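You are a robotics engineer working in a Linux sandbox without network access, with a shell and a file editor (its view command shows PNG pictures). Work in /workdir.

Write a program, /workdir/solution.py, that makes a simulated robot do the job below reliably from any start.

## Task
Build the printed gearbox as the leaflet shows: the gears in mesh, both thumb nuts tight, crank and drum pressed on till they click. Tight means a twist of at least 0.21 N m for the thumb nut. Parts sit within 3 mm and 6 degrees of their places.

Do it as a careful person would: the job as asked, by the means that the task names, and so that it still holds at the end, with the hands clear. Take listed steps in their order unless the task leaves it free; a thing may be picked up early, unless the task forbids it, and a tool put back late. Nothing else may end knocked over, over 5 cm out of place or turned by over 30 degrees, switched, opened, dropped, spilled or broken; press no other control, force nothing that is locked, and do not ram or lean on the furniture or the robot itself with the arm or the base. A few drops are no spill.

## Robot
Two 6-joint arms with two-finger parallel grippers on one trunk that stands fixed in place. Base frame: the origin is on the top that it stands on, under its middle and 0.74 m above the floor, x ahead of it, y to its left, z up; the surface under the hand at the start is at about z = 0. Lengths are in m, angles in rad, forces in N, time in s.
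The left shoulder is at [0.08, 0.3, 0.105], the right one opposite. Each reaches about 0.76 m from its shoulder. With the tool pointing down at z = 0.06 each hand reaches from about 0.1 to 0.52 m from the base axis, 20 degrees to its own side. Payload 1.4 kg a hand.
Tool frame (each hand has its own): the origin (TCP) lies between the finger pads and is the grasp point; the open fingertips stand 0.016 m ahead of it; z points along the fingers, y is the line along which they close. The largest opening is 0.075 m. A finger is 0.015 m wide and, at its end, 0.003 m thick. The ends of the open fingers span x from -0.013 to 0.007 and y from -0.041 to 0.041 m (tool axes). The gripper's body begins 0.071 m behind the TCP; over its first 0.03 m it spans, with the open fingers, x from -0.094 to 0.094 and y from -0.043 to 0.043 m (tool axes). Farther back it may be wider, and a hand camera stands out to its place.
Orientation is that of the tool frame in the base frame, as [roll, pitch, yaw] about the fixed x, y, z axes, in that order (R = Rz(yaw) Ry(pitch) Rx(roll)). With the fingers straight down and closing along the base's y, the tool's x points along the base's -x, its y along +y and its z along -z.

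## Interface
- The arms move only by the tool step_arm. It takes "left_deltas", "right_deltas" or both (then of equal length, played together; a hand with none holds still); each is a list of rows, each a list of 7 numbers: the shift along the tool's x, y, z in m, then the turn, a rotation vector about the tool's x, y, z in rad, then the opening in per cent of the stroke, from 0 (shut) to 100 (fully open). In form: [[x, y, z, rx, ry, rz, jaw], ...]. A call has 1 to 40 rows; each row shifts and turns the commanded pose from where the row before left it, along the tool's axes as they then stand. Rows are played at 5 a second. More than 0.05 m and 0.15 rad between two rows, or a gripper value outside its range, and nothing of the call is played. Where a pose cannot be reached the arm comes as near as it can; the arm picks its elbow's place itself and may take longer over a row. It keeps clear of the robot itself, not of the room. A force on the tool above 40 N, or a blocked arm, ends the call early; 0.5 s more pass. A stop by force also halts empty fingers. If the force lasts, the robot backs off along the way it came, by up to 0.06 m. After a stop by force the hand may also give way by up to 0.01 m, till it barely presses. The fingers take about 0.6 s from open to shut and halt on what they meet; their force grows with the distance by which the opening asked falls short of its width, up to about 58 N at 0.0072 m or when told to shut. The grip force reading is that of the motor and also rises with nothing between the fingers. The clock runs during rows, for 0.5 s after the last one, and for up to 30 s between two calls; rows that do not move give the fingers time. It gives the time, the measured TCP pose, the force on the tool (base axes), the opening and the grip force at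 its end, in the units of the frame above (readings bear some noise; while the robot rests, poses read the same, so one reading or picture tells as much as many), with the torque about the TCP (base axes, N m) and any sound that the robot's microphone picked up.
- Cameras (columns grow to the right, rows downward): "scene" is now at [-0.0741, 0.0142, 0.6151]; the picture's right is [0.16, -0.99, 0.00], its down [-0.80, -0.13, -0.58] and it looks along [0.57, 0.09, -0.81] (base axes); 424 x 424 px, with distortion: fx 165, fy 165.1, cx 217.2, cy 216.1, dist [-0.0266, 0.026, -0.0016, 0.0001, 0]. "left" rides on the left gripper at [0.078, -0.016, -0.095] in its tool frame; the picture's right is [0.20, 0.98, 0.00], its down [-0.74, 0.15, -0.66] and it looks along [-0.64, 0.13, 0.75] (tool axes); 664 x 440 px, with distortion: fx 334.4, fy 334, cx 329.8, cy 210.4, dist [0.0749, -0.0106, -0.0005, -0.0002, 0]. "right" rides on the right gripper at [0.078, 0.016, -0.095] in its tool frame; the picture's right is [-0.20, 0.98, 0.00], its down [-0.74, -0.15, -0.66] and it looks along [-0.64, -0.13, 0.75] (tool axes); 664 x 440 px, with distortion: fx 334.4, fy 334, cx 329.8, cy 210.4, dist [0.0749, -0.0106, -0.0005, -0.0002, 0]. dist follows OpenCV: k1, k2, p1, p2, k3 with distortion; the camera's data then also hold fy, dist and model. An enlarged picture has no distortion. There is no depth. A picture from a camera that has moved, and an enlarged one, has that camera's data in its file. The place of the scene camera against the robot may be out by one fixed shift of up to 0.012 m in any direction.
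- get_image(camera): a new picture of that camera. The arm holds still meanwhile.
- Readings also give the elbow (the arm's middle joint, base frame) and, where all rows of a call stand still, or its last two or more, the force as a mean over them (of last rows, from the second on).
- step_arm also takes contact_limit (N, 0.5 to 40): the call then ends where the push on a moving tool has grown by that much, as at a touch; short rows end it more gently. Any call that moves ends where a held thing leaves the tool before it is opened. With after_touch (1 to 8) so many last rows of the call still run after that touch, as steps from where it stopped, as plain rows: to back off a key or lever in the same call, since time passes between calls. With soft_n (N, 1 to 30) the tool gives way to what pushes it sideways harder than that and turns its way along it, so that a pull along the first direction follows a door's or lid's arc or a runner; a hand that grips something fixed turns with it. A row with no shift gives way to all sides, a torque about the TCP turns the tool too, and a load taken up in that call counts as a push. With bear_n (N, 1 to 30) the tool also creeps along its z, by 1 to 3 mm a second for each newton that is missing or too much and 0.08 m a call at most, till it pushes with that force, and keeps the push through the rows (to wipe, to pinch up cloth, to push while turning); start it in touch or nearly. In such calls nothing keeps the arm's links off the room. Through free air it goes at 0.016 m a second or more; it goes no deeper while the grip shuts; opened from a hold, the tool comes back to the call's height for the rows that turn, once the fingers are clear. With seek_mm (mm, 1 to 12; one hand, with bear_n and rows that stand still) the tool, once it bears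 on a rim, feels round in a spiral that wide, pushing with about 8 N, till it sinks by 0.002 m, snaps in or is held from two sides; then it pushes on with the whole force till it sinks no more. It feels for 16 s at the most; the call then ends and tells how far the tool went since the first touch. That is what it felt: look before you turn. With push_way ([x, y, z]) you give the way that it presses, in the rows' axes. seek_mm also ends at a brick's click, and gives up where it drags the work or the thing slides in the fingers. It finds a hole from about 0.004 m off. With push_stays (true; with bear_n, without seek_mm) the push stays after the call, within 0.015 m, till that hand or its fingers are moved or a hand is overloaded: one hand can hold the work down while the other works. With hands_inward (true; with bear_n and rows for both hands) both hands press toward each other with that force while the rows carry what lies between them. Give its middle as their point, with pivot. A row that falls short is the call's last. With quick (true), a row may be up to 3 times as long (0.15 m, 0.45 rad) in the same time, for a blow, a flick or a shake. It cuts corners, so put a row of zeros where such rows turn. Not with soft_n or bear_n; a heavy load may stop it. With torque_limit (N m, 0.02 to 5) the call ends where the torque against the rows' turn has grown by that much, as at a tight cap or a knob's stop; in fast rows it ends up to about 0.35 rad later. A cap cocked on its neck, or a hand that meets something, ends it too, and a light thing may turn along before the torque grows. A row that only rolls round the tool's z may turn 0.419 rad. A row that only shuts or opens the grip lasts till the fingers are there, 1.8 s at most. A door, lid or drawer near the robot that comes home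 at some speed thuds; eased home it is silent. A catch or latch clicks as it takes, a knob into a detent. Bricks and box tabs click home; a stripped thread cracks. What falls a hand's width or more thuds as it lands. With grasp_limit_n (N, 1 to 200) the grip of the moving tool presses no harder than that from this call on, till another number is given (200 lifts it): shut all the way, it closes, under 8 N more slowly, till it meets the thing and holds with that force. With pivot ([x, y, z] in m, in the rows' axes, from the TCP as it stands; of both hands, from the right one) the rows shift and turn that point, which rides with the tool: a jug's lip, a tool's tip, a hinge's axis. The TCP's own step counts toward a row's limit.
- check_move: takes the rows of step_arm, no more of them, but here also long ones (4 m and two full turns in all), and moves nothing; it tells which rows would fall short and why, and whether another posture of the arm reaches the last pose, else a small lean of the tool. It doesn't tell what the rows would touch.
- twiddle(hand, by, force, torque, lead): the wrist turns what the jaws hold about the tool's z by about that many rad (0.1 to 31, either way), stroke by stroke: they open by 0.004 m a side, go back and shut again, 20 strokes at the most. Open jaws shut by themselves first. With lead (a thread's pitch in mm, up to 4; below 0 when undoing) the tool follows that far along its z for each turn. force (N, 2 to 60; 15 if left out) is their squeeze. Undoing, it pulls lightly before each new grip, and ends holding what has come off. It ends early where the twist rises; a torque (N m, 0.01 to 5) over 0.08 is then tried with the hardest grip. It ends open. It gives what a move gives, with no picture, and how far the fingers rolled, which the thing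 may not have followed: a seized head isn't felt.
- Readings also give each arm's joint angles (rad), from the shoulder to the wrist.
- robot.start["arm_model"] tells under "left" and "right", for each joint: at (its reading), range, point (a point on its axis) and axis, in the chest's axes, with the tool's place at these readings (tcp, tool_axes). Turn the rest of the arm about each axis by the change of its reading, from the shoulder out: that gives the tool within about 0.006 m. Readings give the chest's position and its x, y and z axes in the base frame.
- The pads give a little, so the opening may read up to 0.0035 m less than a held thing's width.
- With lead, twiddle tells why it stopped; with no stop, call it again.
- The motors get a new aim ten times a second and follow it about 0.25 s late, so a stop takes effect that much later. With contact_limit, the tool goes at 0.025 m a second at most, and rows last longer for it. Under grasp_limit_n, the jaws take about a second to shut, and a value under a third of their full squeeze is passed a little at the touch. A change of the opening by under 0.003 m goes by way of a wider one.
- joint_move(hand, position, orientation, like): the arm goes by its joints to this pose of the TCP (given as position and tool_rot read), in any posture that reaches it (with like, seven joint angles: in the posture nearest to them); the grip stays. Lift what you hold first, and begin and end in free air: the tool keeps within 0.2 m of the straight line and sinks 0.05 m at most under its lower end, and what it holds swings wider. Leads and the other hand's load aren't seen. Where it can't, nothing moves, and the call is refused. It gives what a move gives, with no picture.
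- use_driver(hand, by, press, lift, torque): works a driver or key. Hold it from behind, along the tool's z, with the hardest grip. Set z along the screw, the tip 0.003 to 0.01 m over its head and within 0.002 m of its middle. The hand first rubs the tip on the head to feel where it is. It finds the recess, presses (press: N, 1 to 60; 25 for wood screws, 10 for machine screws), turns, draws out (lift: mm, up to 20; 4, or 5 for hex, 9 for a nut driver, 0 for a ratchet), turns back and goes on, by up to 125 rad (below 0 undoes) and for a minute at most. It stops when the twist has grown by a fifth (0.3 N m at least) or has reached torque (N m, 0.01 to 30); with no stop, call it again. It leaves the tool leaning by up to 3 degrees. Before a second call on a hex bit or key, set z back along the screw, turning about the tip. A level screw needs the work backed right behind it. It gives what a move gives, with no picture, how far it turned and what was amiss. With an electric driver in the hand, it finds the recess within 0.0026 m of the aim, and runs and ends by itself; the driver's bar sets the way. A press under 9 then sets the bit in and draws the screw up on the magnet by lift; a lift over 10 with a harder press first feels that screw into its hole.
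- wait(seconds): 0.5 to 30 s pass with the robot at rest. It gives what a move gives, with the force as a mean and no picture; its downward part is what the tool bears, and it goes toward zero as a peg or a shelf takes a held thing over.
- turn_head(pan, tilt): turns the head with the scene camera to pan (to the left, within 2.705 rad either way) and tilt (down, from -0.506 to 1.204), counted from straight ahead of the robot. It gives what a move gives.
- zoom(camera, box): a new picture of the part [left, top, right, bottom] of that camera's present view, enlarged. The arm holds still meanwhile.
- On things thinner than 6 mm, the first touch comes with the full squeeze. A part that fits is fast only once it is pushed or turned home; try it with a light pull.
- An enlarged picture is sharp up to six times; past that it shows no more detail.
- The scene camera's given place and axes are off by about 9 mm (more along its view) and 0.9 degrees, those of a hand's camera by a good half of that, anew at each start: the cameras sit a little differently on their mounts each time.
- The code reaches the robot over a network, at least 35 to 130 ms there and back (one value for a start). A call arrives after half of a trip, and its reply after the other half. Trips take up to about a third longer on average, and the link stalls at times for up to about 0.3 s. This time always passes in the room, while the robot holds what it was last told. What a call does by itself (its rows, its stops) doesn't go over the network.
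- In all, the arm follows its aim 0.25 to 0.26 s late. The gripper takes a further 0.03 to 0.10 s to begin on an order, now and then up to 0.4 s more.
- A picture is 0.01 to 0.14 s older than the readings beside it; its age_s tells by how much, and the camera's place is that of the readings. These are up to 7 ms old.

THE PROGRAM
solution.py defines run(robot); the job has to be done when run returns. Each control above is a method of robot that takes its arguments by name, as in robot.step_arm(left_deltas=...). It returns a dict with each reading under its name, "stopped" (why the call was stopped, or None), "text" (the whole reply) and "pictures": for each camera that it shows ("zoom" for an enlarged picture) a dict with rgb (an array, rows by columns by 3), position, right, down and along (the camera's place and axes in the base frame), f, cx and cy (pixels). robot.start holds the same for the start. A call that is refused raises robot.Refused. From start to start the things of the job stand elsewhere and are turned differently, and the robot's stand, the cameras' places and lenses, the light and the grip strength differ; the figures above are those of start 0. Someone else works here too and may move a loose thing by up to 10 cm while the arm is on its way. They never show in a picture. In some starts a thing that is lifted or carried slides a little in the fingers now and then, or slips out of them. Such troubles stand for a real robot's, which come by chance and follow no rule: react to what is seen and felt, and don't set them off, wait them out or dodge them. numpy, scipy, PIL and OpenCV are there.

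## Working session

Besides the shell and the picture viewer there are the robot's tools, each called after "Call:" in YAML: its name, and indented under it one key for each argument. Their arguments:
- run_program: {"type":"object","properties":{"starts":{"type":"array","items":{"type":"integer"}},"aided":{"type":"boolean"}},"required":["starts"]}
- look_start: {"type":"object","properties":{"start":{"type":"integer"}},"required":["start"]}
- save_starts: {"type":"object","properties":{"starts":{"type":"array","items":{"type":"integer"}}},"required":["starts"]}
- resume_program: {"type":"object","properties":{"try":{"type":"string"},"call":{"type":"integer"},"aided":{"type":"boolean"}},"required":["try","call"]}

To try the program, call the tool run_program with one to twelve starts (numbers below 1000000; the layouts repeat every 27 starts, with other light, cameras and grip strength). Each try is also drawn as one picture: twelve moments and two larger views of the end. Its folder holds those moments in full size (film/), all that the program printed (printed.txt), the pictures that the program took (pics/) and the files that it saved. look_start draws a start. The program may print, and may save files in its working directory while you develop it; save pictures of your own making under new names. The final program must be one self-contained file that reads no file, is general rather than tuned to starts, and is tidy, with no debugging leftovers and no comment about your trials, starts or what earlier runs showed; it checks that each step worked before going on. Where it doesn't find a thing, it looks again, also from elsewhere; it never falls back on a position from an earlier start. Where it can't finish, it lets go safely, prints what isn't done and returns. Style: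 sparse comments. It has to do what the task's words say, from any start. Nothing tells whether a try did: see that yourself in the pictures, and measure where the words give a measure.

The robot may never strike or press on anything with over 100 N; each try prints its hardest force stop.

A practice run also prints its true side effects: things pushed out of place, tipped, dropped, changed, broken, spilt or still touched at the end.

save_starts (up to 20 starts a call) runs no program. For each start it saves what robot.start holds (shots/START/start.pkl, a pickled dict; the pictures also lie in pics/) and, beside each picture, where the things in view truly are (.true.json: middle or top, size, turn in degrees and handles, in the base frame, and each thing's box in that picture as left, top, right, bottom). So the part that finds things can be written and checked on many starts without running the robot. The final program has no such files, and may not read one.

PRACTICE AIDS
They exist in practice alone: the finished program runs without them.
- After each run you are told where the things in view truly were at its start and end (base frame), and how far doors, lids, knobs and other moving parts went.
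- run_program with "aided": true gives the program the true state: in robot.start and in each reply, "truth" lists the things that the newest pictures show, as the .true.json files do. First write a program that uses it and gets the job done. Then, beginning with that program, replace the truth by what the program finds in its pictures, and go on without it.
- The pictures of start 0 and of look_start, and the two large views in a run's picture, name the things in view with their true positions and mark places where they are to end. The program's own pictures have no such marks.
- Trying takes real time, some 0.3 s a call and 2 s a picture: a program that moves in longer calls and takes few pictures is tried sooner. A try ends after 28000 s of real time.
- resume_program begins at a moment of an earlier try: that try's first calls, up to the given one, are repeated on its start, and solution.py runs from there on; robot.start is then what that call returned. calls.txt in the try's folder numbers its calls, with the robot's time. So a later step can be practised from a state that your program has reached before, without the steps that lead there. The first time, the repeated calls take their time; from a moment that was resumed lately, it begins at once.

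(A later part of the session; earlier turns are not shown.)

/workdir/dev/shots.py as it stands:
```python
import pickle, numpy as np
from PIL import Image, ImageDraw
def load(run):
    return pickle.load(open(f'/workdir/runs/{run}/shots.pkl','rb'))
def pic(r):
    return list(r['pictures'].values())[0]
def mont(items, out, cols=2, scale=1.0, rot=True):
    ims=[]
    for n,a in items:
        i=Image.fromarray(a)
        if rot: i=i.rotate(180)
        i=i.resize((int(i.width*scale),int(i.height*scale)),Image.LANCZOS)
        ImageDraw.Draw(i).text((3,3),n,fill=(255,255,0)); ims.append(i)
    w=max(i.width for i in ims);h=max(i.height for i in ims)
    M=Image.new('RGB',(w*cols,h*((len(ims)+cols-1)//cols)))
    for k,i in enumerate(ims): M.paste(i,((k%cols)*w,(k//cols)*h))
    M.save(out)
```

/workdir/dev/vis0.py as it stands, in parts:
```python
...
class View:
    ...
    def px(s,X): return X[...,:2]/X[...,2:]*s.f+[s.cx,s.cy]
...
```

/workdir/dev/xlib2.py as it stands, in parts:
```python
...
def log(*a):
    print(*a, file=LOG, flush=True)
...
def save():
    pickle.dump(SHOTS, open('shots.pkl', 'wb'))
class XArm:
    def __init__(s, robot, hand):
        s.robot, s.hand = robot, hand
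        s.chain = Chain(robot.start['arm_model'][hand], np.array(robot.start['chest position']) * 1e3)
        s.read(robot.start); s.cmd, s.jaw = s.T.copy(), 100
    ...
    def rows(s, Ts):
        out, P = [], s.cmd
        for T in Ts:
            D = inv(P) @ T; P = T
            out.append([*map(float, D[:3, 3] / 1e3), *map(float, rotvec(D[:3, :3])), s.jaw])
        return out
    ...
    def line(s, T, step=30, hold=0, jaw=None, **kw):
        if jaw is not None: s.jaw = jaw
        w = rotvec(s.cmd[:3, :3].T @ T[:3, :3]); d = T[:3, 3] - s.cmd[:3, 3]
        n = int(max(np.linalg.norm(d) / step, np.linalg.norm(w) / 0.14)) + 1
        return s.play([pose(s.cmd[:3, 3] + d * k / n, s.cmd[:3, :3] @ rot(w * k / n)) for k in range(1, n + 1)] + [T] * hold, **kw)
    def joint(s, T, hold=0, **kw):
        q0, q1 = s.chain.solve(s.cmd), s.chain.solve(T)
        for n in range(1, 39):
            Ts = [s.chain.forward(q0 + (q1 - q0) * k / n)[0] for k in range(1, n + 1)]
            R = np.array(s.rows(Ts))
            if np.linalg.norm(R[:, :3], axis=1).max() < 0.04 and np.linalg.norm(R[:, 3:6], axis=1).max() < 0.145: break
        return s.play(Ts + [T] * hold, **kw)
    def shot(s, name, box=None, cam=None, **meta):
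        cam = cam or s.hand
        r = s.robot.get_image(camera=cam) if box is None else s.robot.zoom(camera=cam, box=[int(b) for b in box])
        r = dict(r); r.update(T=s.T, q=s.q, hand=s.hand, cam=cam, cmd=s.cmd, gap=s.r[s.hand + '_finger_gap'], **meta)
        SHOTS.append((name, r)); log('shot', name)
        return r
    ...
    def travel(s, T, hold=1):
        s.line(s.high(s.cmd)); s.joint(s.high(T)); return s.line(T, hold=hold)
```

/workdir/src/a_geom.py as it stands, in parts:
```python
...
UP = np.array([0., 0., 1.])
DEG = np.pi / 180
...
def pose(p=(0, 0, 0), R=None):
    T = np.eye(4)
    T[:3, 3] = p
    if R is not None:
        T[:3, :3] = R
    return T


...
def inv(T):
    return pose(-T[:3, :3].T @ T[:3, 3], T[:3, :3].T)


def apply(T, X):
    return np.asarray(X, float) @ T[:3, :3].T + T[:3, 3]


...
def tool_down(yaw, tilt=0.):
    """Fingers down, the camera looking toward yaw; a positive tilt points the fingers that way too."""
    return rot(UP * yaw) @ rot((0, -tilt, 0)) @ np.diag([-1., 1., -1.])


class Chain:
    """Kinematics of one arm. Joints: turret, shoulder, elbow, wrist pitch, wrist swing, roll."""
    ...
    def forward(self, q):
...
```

Call:
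run_program:
  starts: [3,12,13,16]
  aided: true

```text
start 3: the program ran to its end; ended at 166 s after 193 calls; force stops 0; side effects: none; picture: runs/008_start3/film.png
truly, at the start (base frame, m): gearbox base middle [0.308, 0.159, 0.033], turned -98.0 degrees; pillar middle [0.32, -0.175, 0.017], turned -85.0 degrees; pillar middle [0.149, 0.27, 0.017], turned 113.0 degrees; pillar middle [0.244, -0.015, 0.017], turned 67.0 degrees; pillar middle [0.504, 0.141, 0.017], turned -30.0 degrees; short spacer middle [0.517, -0.156, 0.006], turned 152.0 degrees; long spacer middle [0.497, 0.219, 0.011], turned -109.0 degrees; double gear middle [0.244, 0.359, 0.011], turned 67.0 degrees; input pinion middle [0.319, 0.376, 0.028], turned 147.0 degrees; output gear middle [0.396, 0.449, 0.017], turned -91.0 degrees; gearbox cover middle [0.43, 0.135, 0.004], turned -90.0 degrees; thumb nut middle [0.289, -0.019, 0.007], turned 41.0 degrees; thumb nut middle [0.184, 0.051, 0.007], turned 39.0 degrees; crank middle [0.495, 0.307, 0.015], turned 109.0 degrees; winding drum middle [0.433, 0.375, 0.009], turned 92.0 degrees; burnt hot end middle [0.435, -0.265, 0.007], turned -90.0 degrees
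truly, at the end (base frame, m): gearbox base middle [0.308, 0.159, 0.033], turned -98.0 degrees; pillar middle [0.32, -0.175, 0.017], turned -85.0 degrees; pillar middle [0.149, 0.27, 0.017], turned 113.0 degrees; pillar middle [0.244, -0.015, 0.017], turned 67.0 degrees; pillar middle [0.504, 0.141, 0.017], turned -30.0 degrees; short spacer middle [0.34, -0.033, 0.006], turned -106.0 degrees; long spacer middle [0.497, 0.219, 0.011], turned -109.0 degrees; double gear middle [0.286, 0.492, 0.011], turned -96.0 degrees; double gear middle [0.244, 0.359, 0.011], turned 67.0 degrees; input pinion middle [0.319, 0.376, 0.028], turned 147.0 degrees; output gear middle [0.396, 0.449, 0.017], turned -91.0 degrees; gearbox cover middle [0.43, 0.135, 0.004], turned -90.0 degrees; thumb nut middle [0.289, -0.019, 0.007], turned 41.0 degrees; thumb nut middle [0.184, 0.051, 0.007], turned 39.0 degrees; crank middle [0.495, 0.307, 0.015], turned 109.0 degrees; winding drum middle [0.433, 0.375, 0.009], turned 92.0 degrees

start 12: the program ran to its end; ended at 213 s after 221 calls; force stops 0; side effects: none; picture: runs/008_start12/film.png
truly, at the start (base frame, m): gearbox base middle [0.227, 0.069, 0.033], turned 166.0 degrees; pillar middle [0.227, -0.204, 0.017], turned -35.0 degrees; pillar middle [0.189, -0.186, 0.017], turned 172.0 degrees; pillar middle [0.387, -0.217, 0.017], turned 0.0 degrees; pillar middle [0.261, -0.079, 0.017], turned -87.0 degrees; short spacer middle [0.491, 0.084, 0.006], turned 179.0 degrees; long spacer middle [0.179, -0.115, 0.011], turned 155.0 degrees; double gear middle [0.307, 0.223, 0.011], turned -75.0 degrees; double gear middle [0.383, 0.335, 0.011], turned -89.0 degrees; input pinion middle [0.26, 0.385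, 0.028], turned -89.0 degrees; output gear middle [0.392, 0.214, 0.017], turned 106.0 degrees; gearbox cover middle [0.42, 0.027, 0.004], turned -85.0 degrees; thumb nut middle [0.289, -0.154, 0.007], turned 150.0 degrees; thumb nut middle [0.307, -0.055, 0.007], turned 140.0 degrees; crank middle [0.168, 0.217, 0.015], turned 127.0 degrees; winding drum middle [0.486, 0.272, 0.009], turned -25.0 degrees
truly, at the end (base frame, m): gearbox base middle [0.227, 0.069, 0.033], turned 166.0 degrees; pillar middle [0.227, -0.204, 0.017], turned -35.0 degrees; pillar middle [0.189, -0.186, 0.017], turned 172.0 degrees; pillar middle [0.387, -0.217, 0.017], turned 0.0 degrees; pillar middle [0.261, -0.079, 0.017], turned -87.0 degrees; short spacer middle [0.5, 0.006, 0.006], turned 39.0 degrees; short spacer middle [0.491, 0.084, 0.006], turned 179.0 degrees; long spacer middle [0.179, -0.115, 0.011], turned 155.0 degrees; double gear middle [0.307, 0.223, 0.011], turned -75.0 degrees; double gear middle [0.383, 0.335, 0.011], turned -89.0 degrees; input pinion middle [0.26, 0.385, 0.028], turned -89.0 degrees; output gear middle [0.392, 0.214, 0.017], turned 106.0 degrees; gearbox cover middle [0.42, 0.027, 0.004], turned -85.0 degrees; thumb nut middle [0.289, -0.154, 0.007], turned 150.0 degrees; thumb nut middle [0.307, -0.055, 0.007], turned 140.0 degrees; crank middle [0.168, 0.217, 0.015], turned 127.0 degrees

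start 13: the program ran to its end; ended at 184 s after 205 calls; force stops 2, the hardest at 51 N; side effects: none; picture: runs/008_start13/film.png
truly, at the start (base frame, m): gearbox base middle [0.201, 0.166, 0.033], turned -90.0 degrees; pillar middle [0.343, 0.033, 0.017], turned -118.0 degrees; pillar middle [0.281, -0.039, 0.017], turned -115.0 degrees; pillar middle [0.108, 0.111, 0.017], turned 6.0 degrees; pillar middle [0.37, 0.125, 0.017], turned -7.0 degrees; short spacer middle [0.092, -0.024, 0.006], turned -173.0 degrees; short spacer middle [0.185, -0.071, 0.006], turned 167.0 degrees; long spacer middle [0.397, 0.088, 0.011], turned -67.0 degrees; input pinion middle [-0.021, 0.303, 0.028], turned 4.0 degrees; output gear middle [0.001, 0.16, 0.017], turned -135.0 degrees; gearbox cover middle [0.309, 0.187, 0.004], turned -94.0 degrees; thumb nut middle [0.315, -0.092, 0.007], turned 57.0 degrees; thumb nut middle [0.455, 0.008, 0.007], turned -10.0 degrees; crank middle [0.385, 0.434, 0.015], turned 82.0 degrees; winding drum middle [0.343, 0.366, 0.009], turned 24.0 degrees; gearbox leaflet middle [0.529, 0.288, 0.133], turned -91.0 degrees
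truly, at the end (base frame, m): gearbox base middle [0.201, 0.166, 0.033], turned -90.0 degrees; pillar middle [0.343, 0.033, 0.017], turned -118.0 degrees; pillar middle [0.281, -0.039, 0.017], turned -115.0 degrees; pillar middle [0.108, 0.111, 0.017], turned 6.0 degrees; pillar middle [0.37, 0.125, 0.017], turned -7.0 degrees; short spacer middle [0.092, -0.024, 0.006], turned -173.0 degrees; short spacer middle [0.185, -0.071, 0.006], turned 167.0 degrees; long spacer middle [0.397, 0.088, 0.011], turned -67.0 degrees; double gear middle [0.165, 0.403, 0.011], turned -112.0 degrees; double gear middle [0.265, 0.476, 0.011], turned 50.0 degrees; input pinion middle [-0.021, 0.303, 0.028], turned 4.0 degrees; output gear middle [0.001, 0.16, 0.017], turned -135.0 degrees; gearbox cover middle [0.309, 0.187, 0.004], turned -94.0 degrees; thumb nut middle [0.315, -0.092, 0.007], turned 57.0 degrees; thumb nut middle [0.455, 0.008, 0.007], turned -10.0 degrees; crank middle [0.385, 0.434, 0.015], turned 82.0 degrees

start 16: the program ran to its end; ended at 179 s after 185 calls; force stops 0; side effects: none; picture: runs/008_start16/film.png
truly, at the start (base frame, m): gearbox base middle [0.338, 0.229, 0.033], turned -91.0 degrees; pillar middle [0.19, 0.199, 0.017], turned -113.0 degrees; pillar middle [0.43, 0.016, 0.017], turned -116.0 degrees; pillar middle [0.302, 0.061, 0.017], turned -129.0 degrees; pillar middle [0.258, 0.109, 0.017], turned 92.0 degrees; short spacer middle [0.351, 0.057, 0.006], turned -107.0 degrees; short spacer middle [0.072, 0.034, 0.006], turned -128.0 degrees; long spacer middle [0.178, 0.243, 0.011], turned -27.0 degrees; double gear middle [0.394, 0.542, 0.011], turned -35.0 degrees; input pinion middle [0.496,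 0.208, 0.028], turned 111.0 degrees; output gear middle [0.332, 0.419, 0.017], turned -12.0 degrees; gearbox cover middle [0.43, 0.235, 0.004], turned -90.0 degrees; thumb nut middle [0.344, -0.01, 0.007], turned -24.0 degrees; thumb nut middle [0.496, 0.113, 0.007], turned 51.0 degrees; crank middle [0.153, 0.594, 0.015], turned -58.0 degrees; winding drum middle [0.483, 0.466, 0.009], turned -176.0 degrees
truly, at the end (base frame, m): gearbox base middle [0.338, 0.229, 0.033], turned -91.0 degrees; pillar middle [0.19, 0.199, 0.017], turned -113.0 degrees; pillar middle [0.43, 0.016, 0.017], turned -116.0 degrees; pillar middle [0.302, 0.061, 0.017], turned -129.0 degrees; pillar middle [0.258, 0.109, 0.017], turned 92.0 degrees; short spacer middle [0.351, 0.057, 0.006], turned -107.0 degrees; short spacer middle [0.072, 0.034, 0.006], turned -128.0 degrees; long spacer middle [0.178, 0.243, 0.011], turned -27.0 degrees; double gear middle [0.394, 0.542, 0.011], turned -35.0 degrees; double gear middle [0.237, 0.428, 0.011], turned 9.0 degrees; input pinion middle [0.496, 0.208, 0.028], turned 111.0 degrees; output gear middle [0.332, 0.419, 0.017], turned -12.0 degrees; gearbox cover middle [0.43, 0.235, 0.004], turned -90.0 degrees; thumb nut middle [0.344, -0.01, 0.007], turned -24.0 degrees; thumb nut middle [0.496, 0.113, 0.007], turned 51.0 degrees; crank middle [0.153, 0.594, 0.015], turned -58.0 degrees
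```

```bash
cd /workdir; grep -B1 -A1 "force" runs/008_start13/log.txt | cut -c1-330; grep -h "reach\|skip" runs/008_start*/log.txt | cut -c1-50,110-300 | head -8; cd dev; python3 -c "
from shots import *
S=load('008_start12')
mont([(n,pic(r)['rgb']) for n,r in S if n=='side']+[(n,pic(r)['rgb']) for n,r in S if n=='tips'][2:3],'../pics/a.png',3,0.8)
"
```

```text
left t 73.3 cmd [455.   8. 125.] err [ 3.9  4.7 -0.9] rot [-0.09 -0.21  1.08] F [-2.7, 1.9, -1.9] gap 0.0751 0.0 None []
left t 75.2 cmd [384.96 434.06 125.01] err [ 107.14 -345.26   21.39] rot [-15.62 -27.41 -72.37] F [-3.1, -3.2, 1.2] gap 0.0736 0.1 stopped in row 6 (left hand): the force on the tool passed its limit at 51 N (the readings are from after the stop); the commanded pose is now the measured one ['stops so far: 1, the hardest at 51 N'
left t 78.5 cmd [385. 434.  70.] err [-11.6   6.8  14.2] rot [ 2.52 -0.79  1.8 ] F [0.8, -2.1, 0.5] gap 0.0747 0.0 None ['stops so far: 1, the hardest at 51 N']
--
left t 89.4 cmd [165. 403. 125.] err [-10.3  -0.1   8.4] rot [ 3.91 -0.34  2.65] F [-0.8, 1.5, -0.9] gap 0.0748 0.2 None ['stops so far: 1, the hardest at 51 N']
left t 90.8 cmd [264.95 476.04 125.01] err [-72.65 -43.84  16.59] rot [-0.93  5.06 20.09] F [2.4, 0.6, 1.1] gap 0.0748 0.0 stopped in row 4 (left hand): the force on the tool passed its limit at 40 N (the readings are from after the stop); the commanded pose is now the measured one ['the left forearm leant on something, up to 6 
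left t 91.9 cmd [265. 476.  62.] err [-64.8 -41.8  66.4] rot [-1.56  6.18 17.22] F [0.3, -0.6, -1.0] gap 0.0748 0.1 stopped in row 3 (left hand): the arm was blocked; the commanded pose is now the measured one ['the left forearm leant on something, up to 27 N', 'stops so far: 3, the hardest at 51 N', 'stopped in row 3 (left hand
skip {'name': 'input pinion', 'centre': [-0.021, 0lt': 0, 'foot_top_z': [0.0, 0.056]}
left t 61.6 cmd [  1.05 160.   125.  ] err [ 61.15gap 0.0751 0.1 None ["left hand out of reach, approached as far as the arm can: row 11 (row 11: the arm would meet the robot's body; short by 0.004 m and 0.0 rad)"]
left t 62.4 cmd [  1. 160.  74.] err [ 60.9 -82.3 51 0.1 None ["left hand out of reach, approached as far as the arm can: row 1 (row 1: the arm would meet the robot's body; short by 0.025 m and 0.035 rad)"]
right t 137.3 cmd [ 92. -24.  51.] err [ 0.2 -1.1 0 None ["right hand out of reach, approached as far as the arm can: row 3 (row 3: the arm would meet the robot's body; short by 0.012 m and 0.0 rad)", 'stops so far: 3, the hardest at 51 N']
left t 71.6 cmd [72. 34. 51.] err [-0.2  3.1 48.8]None ["left hand out of reach, approached as far as the arm can: row 2 (row 2: the arm would meet the robot's body; short by 0.022 m and 0.0 rad)"]
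left t 41.2 cmd [149. 270.  74.] err [-2.5  0.5 34ne ["left hand out of reach, approached as far as the arm can: row 1 (row 1: the arm would meet the robot's body; short by 0.008 m and 0.0 rad)"]
```

View /workdir/pics/a.png

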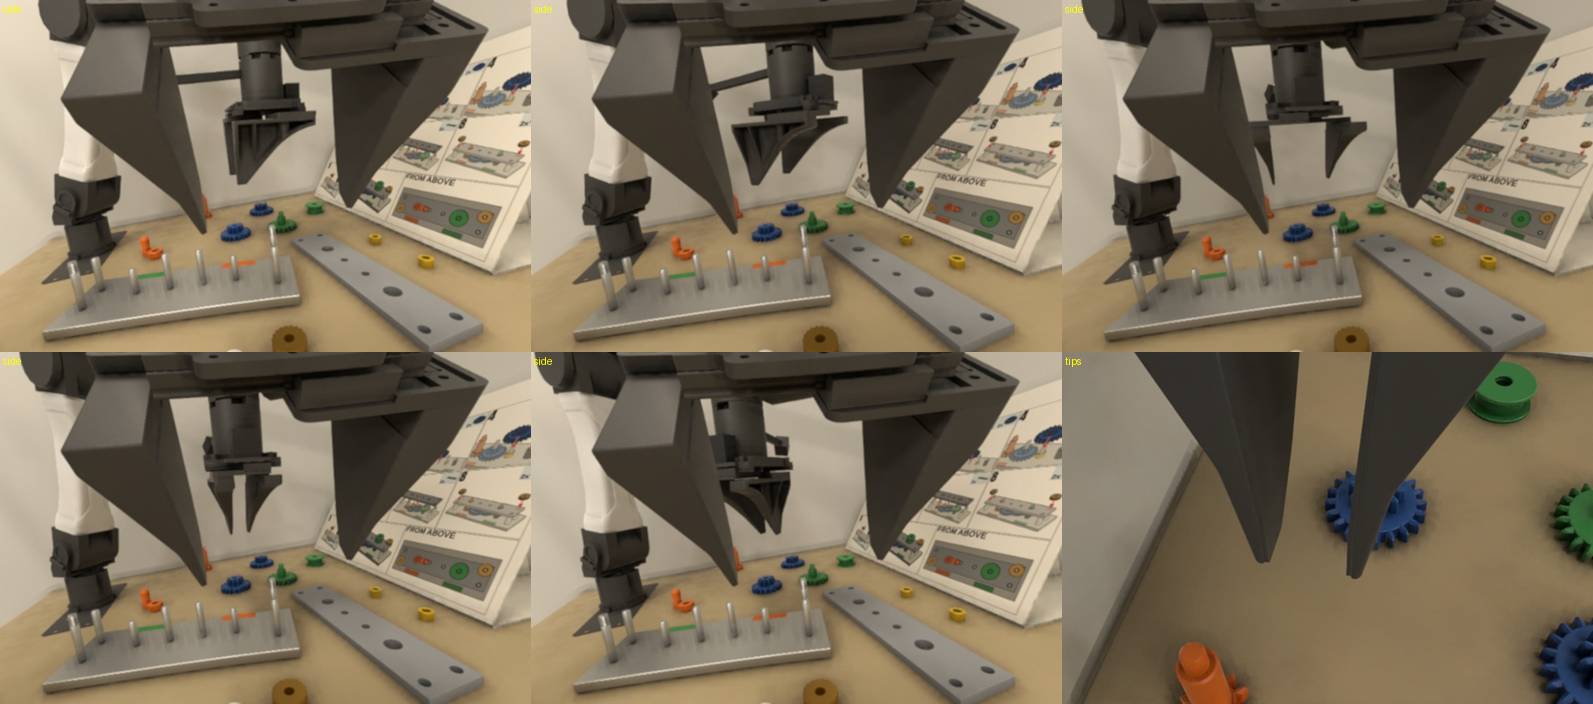

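```bash
cd /workdir; ls runs/008_start13/film; cd dev; python3 -c "
from shots import *
S=load('008_start13');S2=load('008_start16')
import glob
F=sorted(glob.glob('../runs/008_start13/film/*.png'))
print(Image.open(F[0]).size)
mont([(n,pic(r)['rgb']) for n,r in S+S2 if n=='whole']+[(f,np.array(Image.open(f).convert('RGB'))) for f in F[5:6]],'../pics/a.png',3,1.3,rot=False)
"
```

```text
00_0s.png
01_13s.png
02_25s.png
03_42s.png
04_59s.png
05_72s.png
06_91s.png
07_102s.png
08_125s.png
09_147s.png
10_164s.png
11_184s.png
(640, 400)
```

View /workdir/pics/a.png

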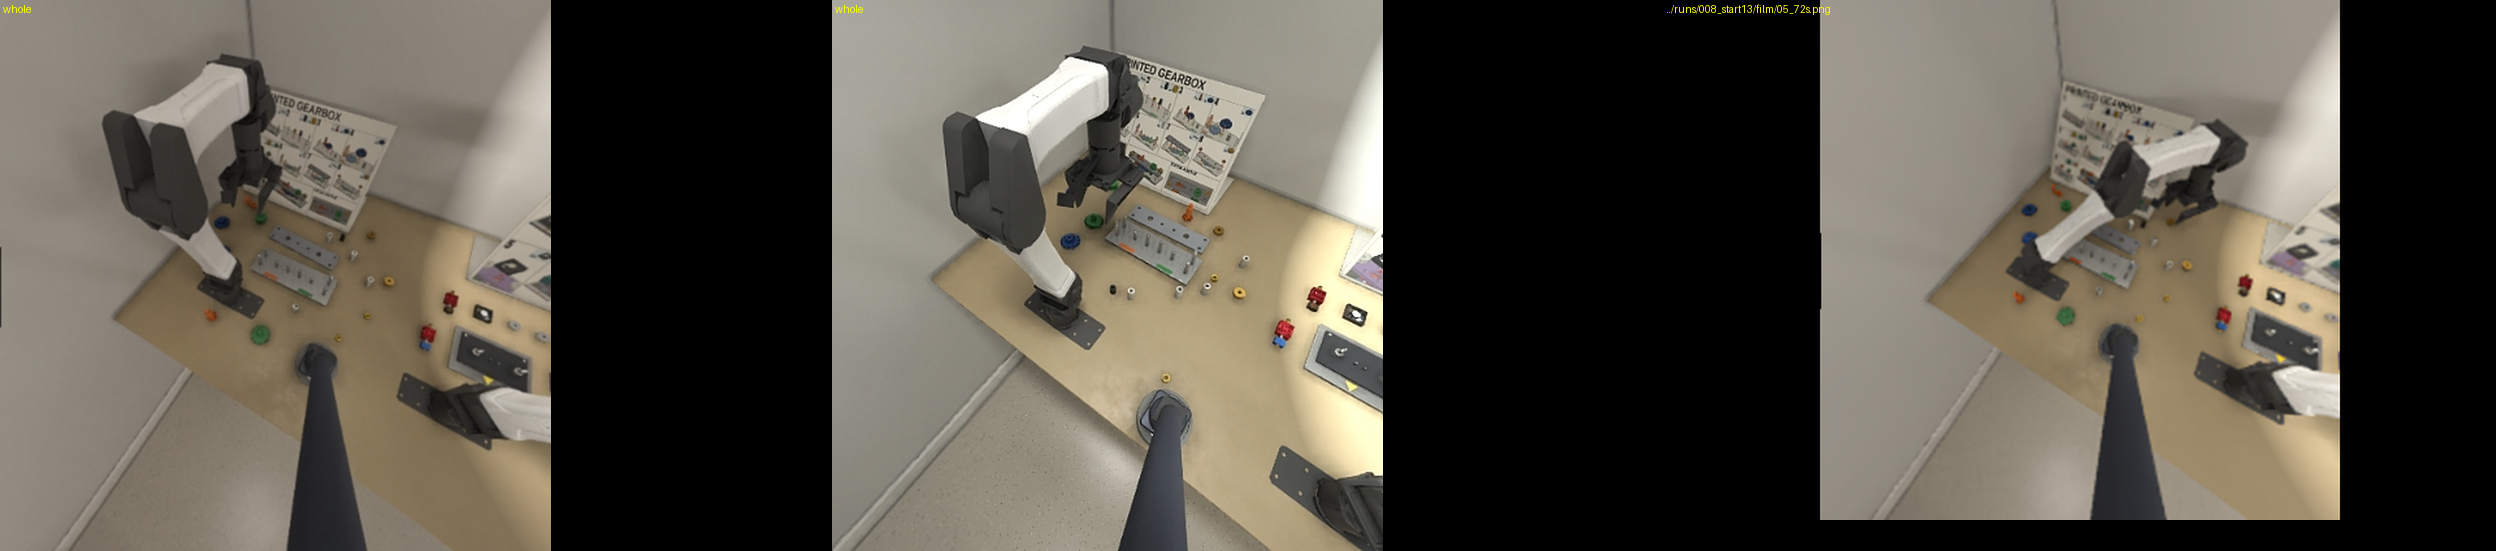

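```bash
cd /workdir
cat > dev/x4.py <<'EOF'
def run(robot):
    A = {h: XArm(robot, h) for h in ('left', 'right')}; L, R = A['left'], A['right']
    R.travel(pose((300, -90, 190), tool_down(1.45, 45 * DEG)))
    for yaw, jaw in ((0, 100), (-1.57, 100), (1.57, 30)):
        L.joint(pose((330 + (44 if yaw else 0), 300 + 44 * np.sign(-yaw), 150), tool_down(yaw)), hold=1); L.line(L.cmd, jaw=jaw, hold=1)
        r = R.shot('side', other=L.T, oq=L.q, ogap=L.r['left_finger_gap']); p = r['pictures']['right']
        T = pose(np.array(p['position']) * 1e3, np.array([p['right'], p['down'], p['along']]).T); x = apply(inv(T), apply(L.T, (-10, 0, -70)))
        c = x[:2] / x[2] * p['f'] + [p['cx'], p['cy']]; h = 115 * p['f'] / x[2]
        R.shot('sidez', np.clip([c[0] - 1.5 * h, c[1] - h, c[0] + 1.5 * h, c[1] + h], 0, [664, 440, 664, 440]), other=L.T, oq=L.q, ogap=L.r['left_finger_gap'])
        L.shot('scene', (60, 60, 260, 260), cam='scene', other=L.T, oq=L.q)
    R.travel(pose((250, -350, 150), tool_down(0)))
    L.joint(pose((250, 200, 130), tool_down(0)))
    Ts = [pose((x, 200, 130), tool_down(0)) for x in (200, 170, 140, 110)] + [pose((170, 200, z), tool_down(0)) for z in (100, 70, 40, 20)] + [pose((300, 200, 130), tool_down(0))]
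    r = robot.check_move(left_deltas=L.rows(Ts)); log({k: v for k, v in r.items() if k != 'truth'})
    r = robot.check_move(left_deltas=L.rows(Ts[-1:])); log({k: v for k, v in r.items() if k != 'truth'})
    t = time.time()
    for i in range(5): r = robot.check_move(left_deltas=L.rows([pose((72, 34, 100), tool_down(i - 3)), pose((72, 34, 20), tool_down(i - 3))])); log(r['text'])
    log(time.time() - t)
    r = robot.zoom(camera='left', box=[0, 0, 664, 440]); log({k: (v if k != 'rgb' else v.shape) for k, v in r['pictures']['zoom'].items()})
    r = robot.zoom(camera='left', box=[100.5, 0, 200, 300]); log({k: (v if k != 'rgb' else v.shape) for k, v in r['pictures']['zoom'].items() if k in ('f','cx','cy','rgb')})
    save()
EOF
cat src/a_geom.py dev/xlib2.py dev/x4.py > solution.py
```

```text
(no output)
```

Call:
run_program:
  starts: [7]

```text
start 7: the program ran to its end; ended at 27 s after 31 calls; force stops 0; side effects: none; picture: runs/009_start7/film.png
truly, at the start (base frame, m): gearbox base middle [0.334, 0.058, 0.033], turned -88.0 degrees; pillar middle [0.164, -0.028, 0.017], turned 106.0 degrees; pillar middle [0.191, -0.132, 0.017], turned 108.0 degrees; pillar middle [0.387, -0.307, 0.017], turned -79.0 degrees; pillar middle [0.422, -0.288, 0.017], turned 174.0 degrees; short spacer middle [0.446, -0.241, 0.006], turned 68.0 degrees; short spacer middle [0.505, -0.15, 0.006], turned -2.0 degrees; long spacer middle [0.443, -0.104, 0.011], turned -162.0 degrees; double gear middle [0.215, 0.123, 0.011], turned -81.0 degrees; double gear middle [0.281, 0.256, 0.011], turned 166.0 degrees; input pinion middle [0.201, 0.048, 0.028], turned 120.0 degrees; output gear middle [0.427, 0.251, 0.017], turned -172.0 degrees; gearbox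 cover middle [0.456, 0.061, 0.004], turned -94.0 degrees; thumb nut middle [0.234, -0.161, 0.007], turned 0.0 degrees; thumb nut middle [0.376, -0.135, 0.007], turned -57.0 degrees; crank middle [0.357, 0.249, 0.015], turned -119.0 degrees
truly, at the end (base frame, m): gearbox base middle [0.334, 0.058, 0.033], turned -88.0 degrees; pillar middle [0.164, -0.028, 0.017], turned 106.0 degrees; pillar middle [0.191, -0.132, 0.017], turned 108.0 degrees; pillar middle [0.387, -0.307, 0.017], turned -79.0 degrees; pillar middle [0.422, -0.288, 0.017], turned 174.0 degrees; short spacer middle [0.505, -0.15, 0.006], turned -2.0 degrees; long spacer middle [0.443, -0.104, 0.011], turned -162.0 degrees; double gear middle [0.215, 0.123, 0.011], turned -81.0 degrees; double gear middle [0.281, 0.256, 0.011], turned 166.0 degrees; input pinion middle [0.201, 0.048, 0.028], turned 120.0 degrees; output gear middle [0.427, 0.251, 0.017], turned -172.0 degrees; gearbox cover middle [0.456, 0.061, 0.004], turned -94.0 degrees; thumb nut middle [0.234, -0.161, 0.007], turned 0.0 degrees; thumb nut middle [0.376, -0.135, 0.007], turned -57.0 degrees; crank middle [0.357, 0.249, 0.015], turned -119.0 degrees; winding drum middle [0.363, 0.365, 0.009], turned 43.0 degrees
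```

```bash
cd /workdir; tail -32 runs/009_start7/log.txt | grep -v "^shot\|^left t\|^right t" | cut -c1-900 | head -16; cat > dev/grid.py <<'EOF'
import sys; sys.path.insert(0,'/workdir/src')
from a_geom import *
from shots import *
from vis0 import View
S=load('009_start7'); ims=[]
def ortho(r,axes,xr,yr,sc,O):
    v=View(pic(r));C=v.T.copy();C[:3,3]*=1e3
    a,b=np.meshgrid(np.arange(*xr,1/sc),np.arange(*yr,1/sc))
    X=O+a[...,None]*axes[0]+b[...,None]*axes[1];P=v.px(apply(inv(C),X)).astype(np.float32)
    im=cv2.remap(v.rgb,P[...,0],P[...,1],cv2.INTER_CUBIC);im=(255*(im/255.)**0.6).astype(np.uint8)
    st=20 if sc>1.5 else 50
    for k in range(-600,600,st):
        x=int((k-xr[0])*sc);y=int((k-yr[0])*sc)
        im[:,max(x,0):max(x+1,0)]=(0,200,255) if k else (255,0,0);im[max(y,0):max(y+1,0)]=(0,200,255) if k else (255,0,0)
        cv2.putText(im,str(k),(x+2,22),0,.35,(255,0,0));cv2.putText(im,str(k),(2,y-2),0,.35,(255,0,0))
    return im
Z=[r for n,r in S if n=='sidez'];W=[r for n,r in S if n=='side']
T=Z[0]['other'];ims.append(('x,z',ortho(Z[0],(T[:3,0],T[:3,2]),(-120,120),(-180,30),2.5,T[:3,3])))
T=Z[1]['other'];ims.append(('y,z',ortho(Z[1],(T[:3,1],T[:3,2]),(-120,120),(-180,30),2.5,apply(T,(-20,0,0)))))
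im=ortho(W[0],(np.array([1.,0,0]),-UP),(-50,550),(-520,5),1,np.array([0,300,0]))
d=pickle.load(open('../shots/7/start.pkl','rb'));c=Chain(d['arm_model']['left'],np.array(d['chest position'])*1e3)
for p in c.forward(W[0]['oq'])[1]: cv2.circle(im,(int(p[0]+50),int(520-p[2])),4,(255,0,255),-1)
ims.append(('arm',im))
mont(ims,'../pics/a.png',3,rot=False)
EOF
cd dev; python3 grid.py
```

```text
{'stopped': None, 'text': 'every row is in reach', 'every row is in reach': '', 'pictures': {}}
{'stopped': None, 'text': 'every row is in reach', 'every row is in reach': '', 'pictures': {}}
left hand would fall short: row 1, 2 (row 1: the arm would meet the robot's body; short by 0.015 m and 0.192 rad; no clear posture reaches the last pose from here; it does with the tool turned by [-0.07, 0.524, 0.0] rad about the base axes)
left hand would fall short: row 2 (row 2: the arm would meet the robot's body; short by 0.048 m and 0.0 rad; no clear posture reaches the last pose from here; it does with the tool turned by [-0.175, 0.489, 0.0] rad about the base axes)
left hand would fall short: row 2 (row 2: the arm would meet the robot's body; short by 0.004 m and 0.0 rad; no clear posture reaches the last pose from here; it does with the tool turned by [-0.14, 0.227, 0.0] rad about the base axes)
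left hand would fall short: row 1, 2 (row 1: the arm would meet the robot's body; short by 0.004 m and 0.0 rad; no clear posture reaches the last pose from here; it does with the tool turned by [-0.262, 0.0, 0.0] rad about the base axes)
left hand would fall short: row 1, 2 (row 1: joint 6 at its end (1 is at the shoulder); short by 0.043 m and 0.175 rad; no clear posture reaches the last pose from here; it does with the tool turned by [-0.105, 0.506, 0.0] rad about the base axes)
1.3586468696594238
{'position': array([0.17, 0.18, 0.23]), 'right': array([-0.22,  0.98,  0.  ]), 'down': array([0.75, 0.16, 0.65]), 'along': array([ 0.63,  0.14, -0.76]), 'f': 344.1, 'cx': 329.8, 'cy': 210.8, 'age_s': 0.039, 'rgb': (441, 664, 3)}
{'f': 505.2, 'cx': 512.3, 'cy': 306.9, 'rgb': (441, 664, 3)}
```

View /workdir/pics/a.png

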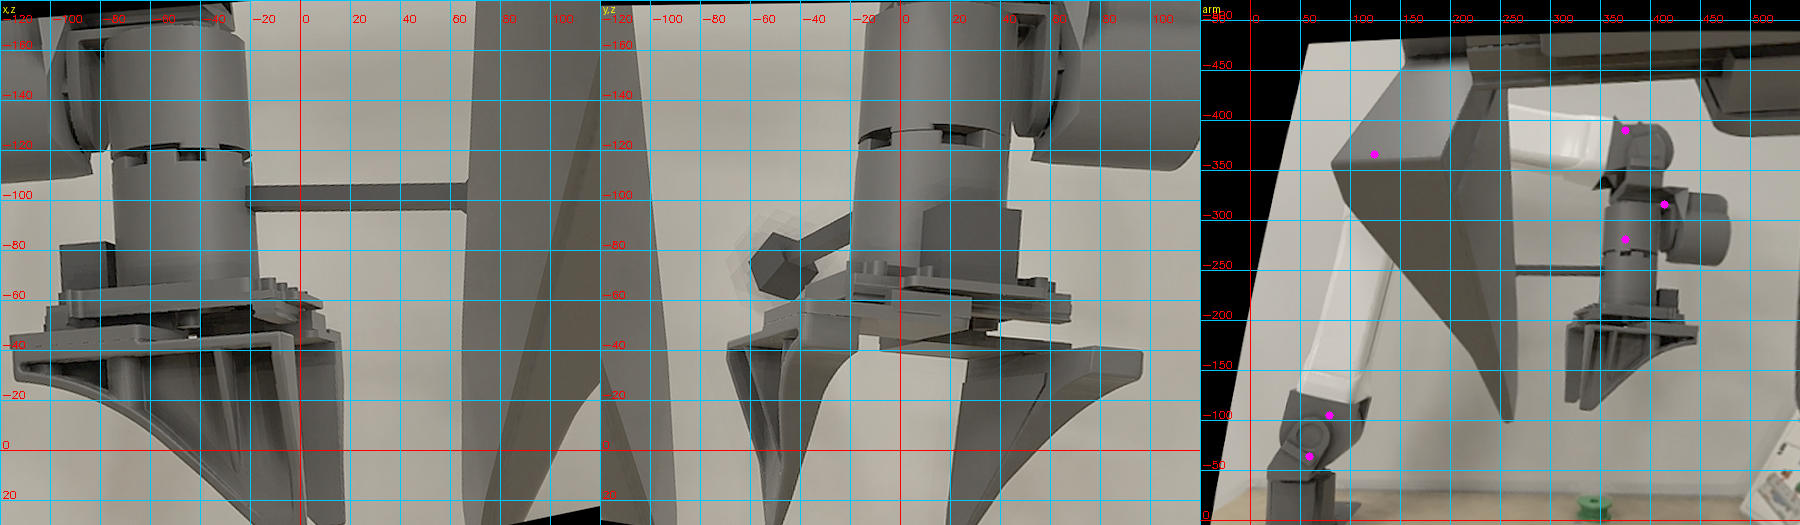

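```bash
cd /workdir
cd dev; python3 -c "
from shots import *
S=load('008_start3')
T=[r for n,r in S if n=='tips']
for r in T: p=pic(r);print(r['hand'],r['gap'],p['f'],p['cx'],p['cy'],end=' | ')
g=lambda a:(255*(a/255.)**0.55).astype(np.uint8)
mont([(str(r['gap']),g(pic(r)['rgb'])) for r in (T[0],T[2],T[4],T[7])],'../pics/a.png',2,1.2,rot=False)
"
```

```text
left 0.075 750.8 327.0 232.0 | left 0.038 750.8 327.0 232.0 | left 0.0172 750.8 327.0 232.0 | left 0.0 750.8 327.0 232.0 | right 0.0751 750.8 327.0 232.0 | right 0.038 750.8 327.0 232.0 | right 0.017 750.8 327.0 232.0 | right 0.0 750.8 327.0 232.0 | 
```

View /workdir/pics/a.png

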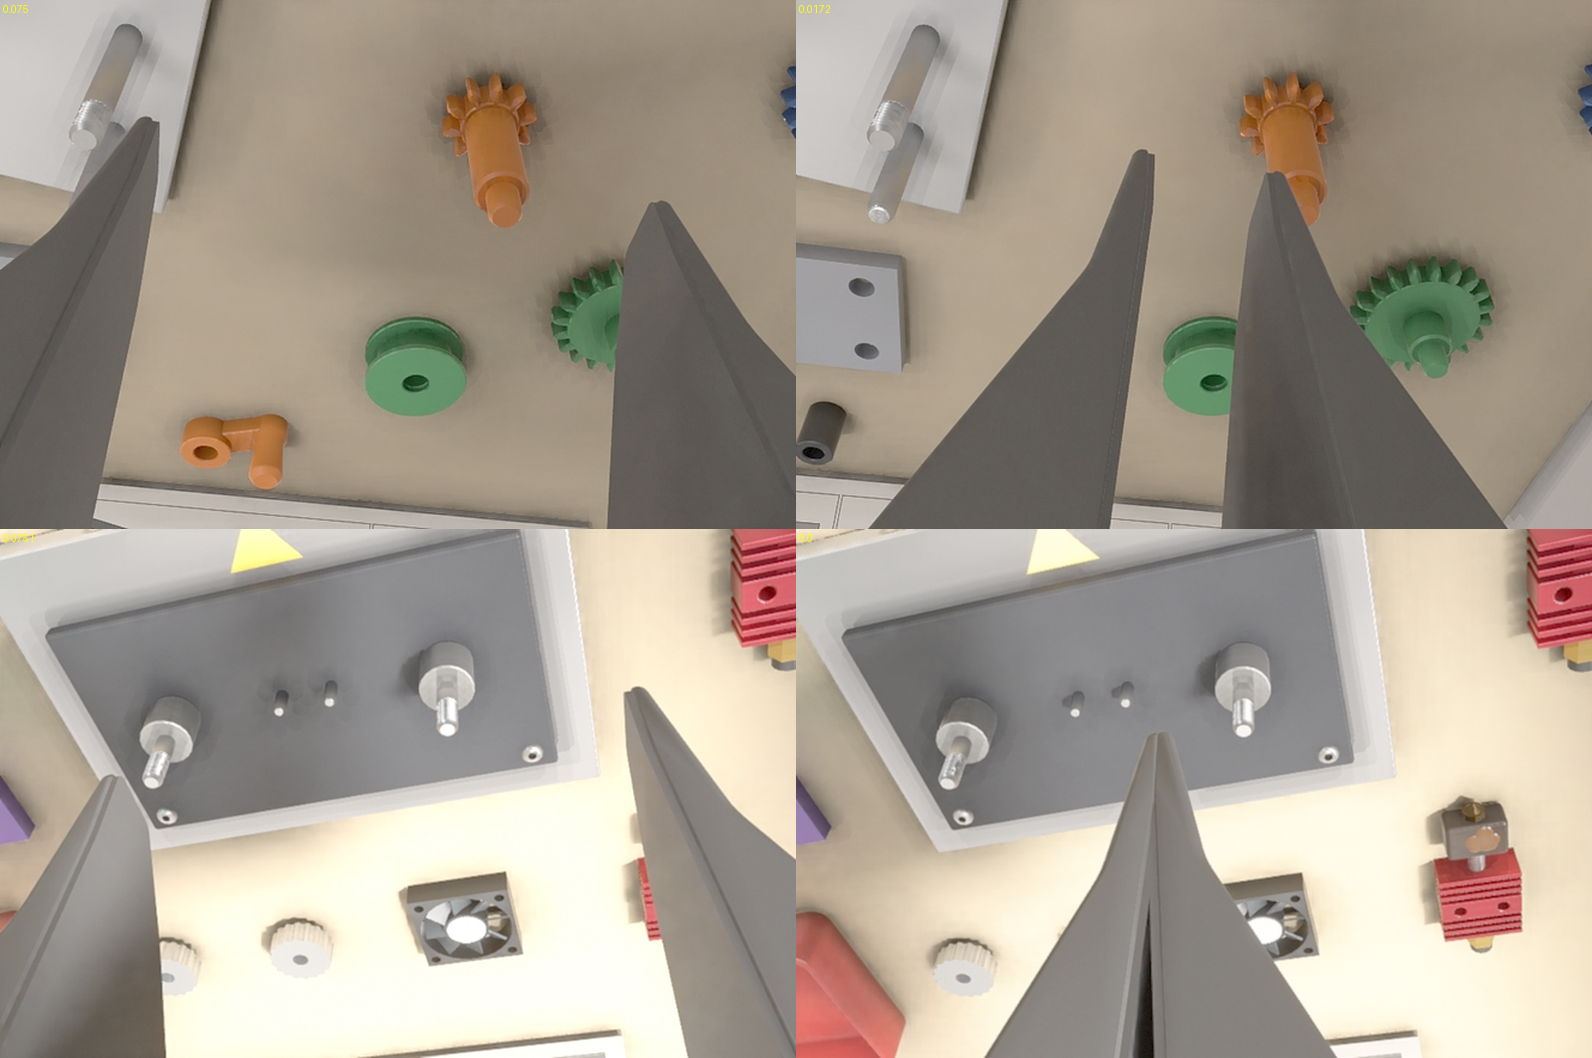

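```bash
cd /workdir/dev; cat > colstat.py <<'EOF'
from shots import *
import cv2, collections
np.set_printoptions(precision=2,suppress=True,linewidth=200)
D=collections.defaultdict(list);TB=[]
for run in ['007_start1','007_start6','007_start8','008_start3','008_start12','008_start13','008_start16']:
    for n,r in load(run):
        if n!='part': continue
        a=np.log(cv2.GaussianBlur(pic(r)['rgb'].astype(np.float32),(0,0),2)+4)
        F=np.dstack([a[...,0]-a[...,1],a[...,2]-a[...,1],a.mean(2)])
        t=np.median(F.reshape(-1,3),0);TB.append(t)
        d=np.hypot(F[...,0]-t[0],F[...,1]-t[1]);name=r['thing']['name']
        m=(d>0.15).astype(np.uint8);m=cv2.erode(m,np.ones((7,7)))
        k,lab,st,ce=cv2.connectedComponentsWithStats(m)
        ok=[i for i in range(1,k) if st[i,4]>3000 and st[i,0]>0 and st[i,1]>0 and st[i,0]+st[i,2]<664 and st[i,1]+st[i,3]<441]
        if not ok: continue
        i=min(ok,key=lambda i:np.hypot(*(ce[i]-[332,220])));X=F[lab==i]-t
        D[name].append(np.r_[np.median(X,0),X.std(0)])
TB=np.array(TB);print('table',np.percentile(TB,[0,10,50,90,100],axis=0).T)
for k,v in D.items():
    v=np.array(v);print(k,len(v),'min',v[:,:3].min(0),'med',np.median(v[:,:3],0),'max',v[:,:3].max(0),'within',np.median(v[:,3:],0))
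EOF
python3 colstat.py; python3 -c "
from shots import *
S=load('008_start3')
mont([(n,pic(r)['rgb']) for n,r in S if n.startswith('tile')],'../pics/a.png',4,1,rot=False)
"
```

```text
table [[ 0.01  0.07  0.12  0.15  0.17]
 [-0.33 -0.3  -0.23 -0.18 -0.1 ]
 [ 4.32  4.4   4.57  4.68  4.89]]
pillar 27 min [-0.1   0.15  0.2 ] med [-0.09  0.17  0.36] max [-0.08  0.2   0.54] within [0.01 0.01 0.25]
short spacer 13 min [ 0.08 -1.08 -0.64] med [ 0.1  -0.93 -0.31] max [ 0.11 -0.76 -0.12] within [0.04 0.2  0.36]
double gear 14 min [-0.59  0.66 -0.67] med [-0.52  0.73 -0.49] max [-0.42  0.77 -0.33] within [0.14 0.09 0.32]
input pinion 6 min [ 0.58 -0.76 -0.49] med [ 0.59 -0.65 -0.45] max [ 0.61 -0.59 -0.37] within [0.06 0.18 0.21]
output gear 6 min [-0.76 -0.3  -0.54] med [-0.71 -0.28 -0.44] max [-0.66 -0.25 -0.33] within [0.1  0.05 0.25]
crank 6 min [ 0.53 -0.65 -0.46] med [ 0.57 -0.57 -0.35] max [ 0.59 -0.4  -0.29] within [0.1  0.2  0.28]
long spacer 7 min [-0.14  0.2  -1.13] med [-0.12  0.21 -0.87] max [-0.11  0.22 -0.53] within [0.01 0.01 0.46]
thumb nut 14 min [ 0.14 -0.59 -0.59] med [ 0.15 -0.58 -0.48] max [ 0.16 -0.54 -0.07] within [0.06 0.22 0.17]
winding drum 6 min [-0.81 -0.32 -0.49] med [-0.78 -0.3  -0.37] max [-0.75 -0.3  -0.31] within [0.11 0.07 0.31]
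print head stand 2 min [ 0.07 -0.15 -0.77] med [ 0.51 -0.07 -0.41] max [ 0.96  0.   -0.04] within [0.33 0.06 0.34]
clamp bar 1 min [0.22 0.81 0.07] med [0.22 0.81 0.07] max [0.22 0.81 0.07] within [0.02 0.05 0.14]
```

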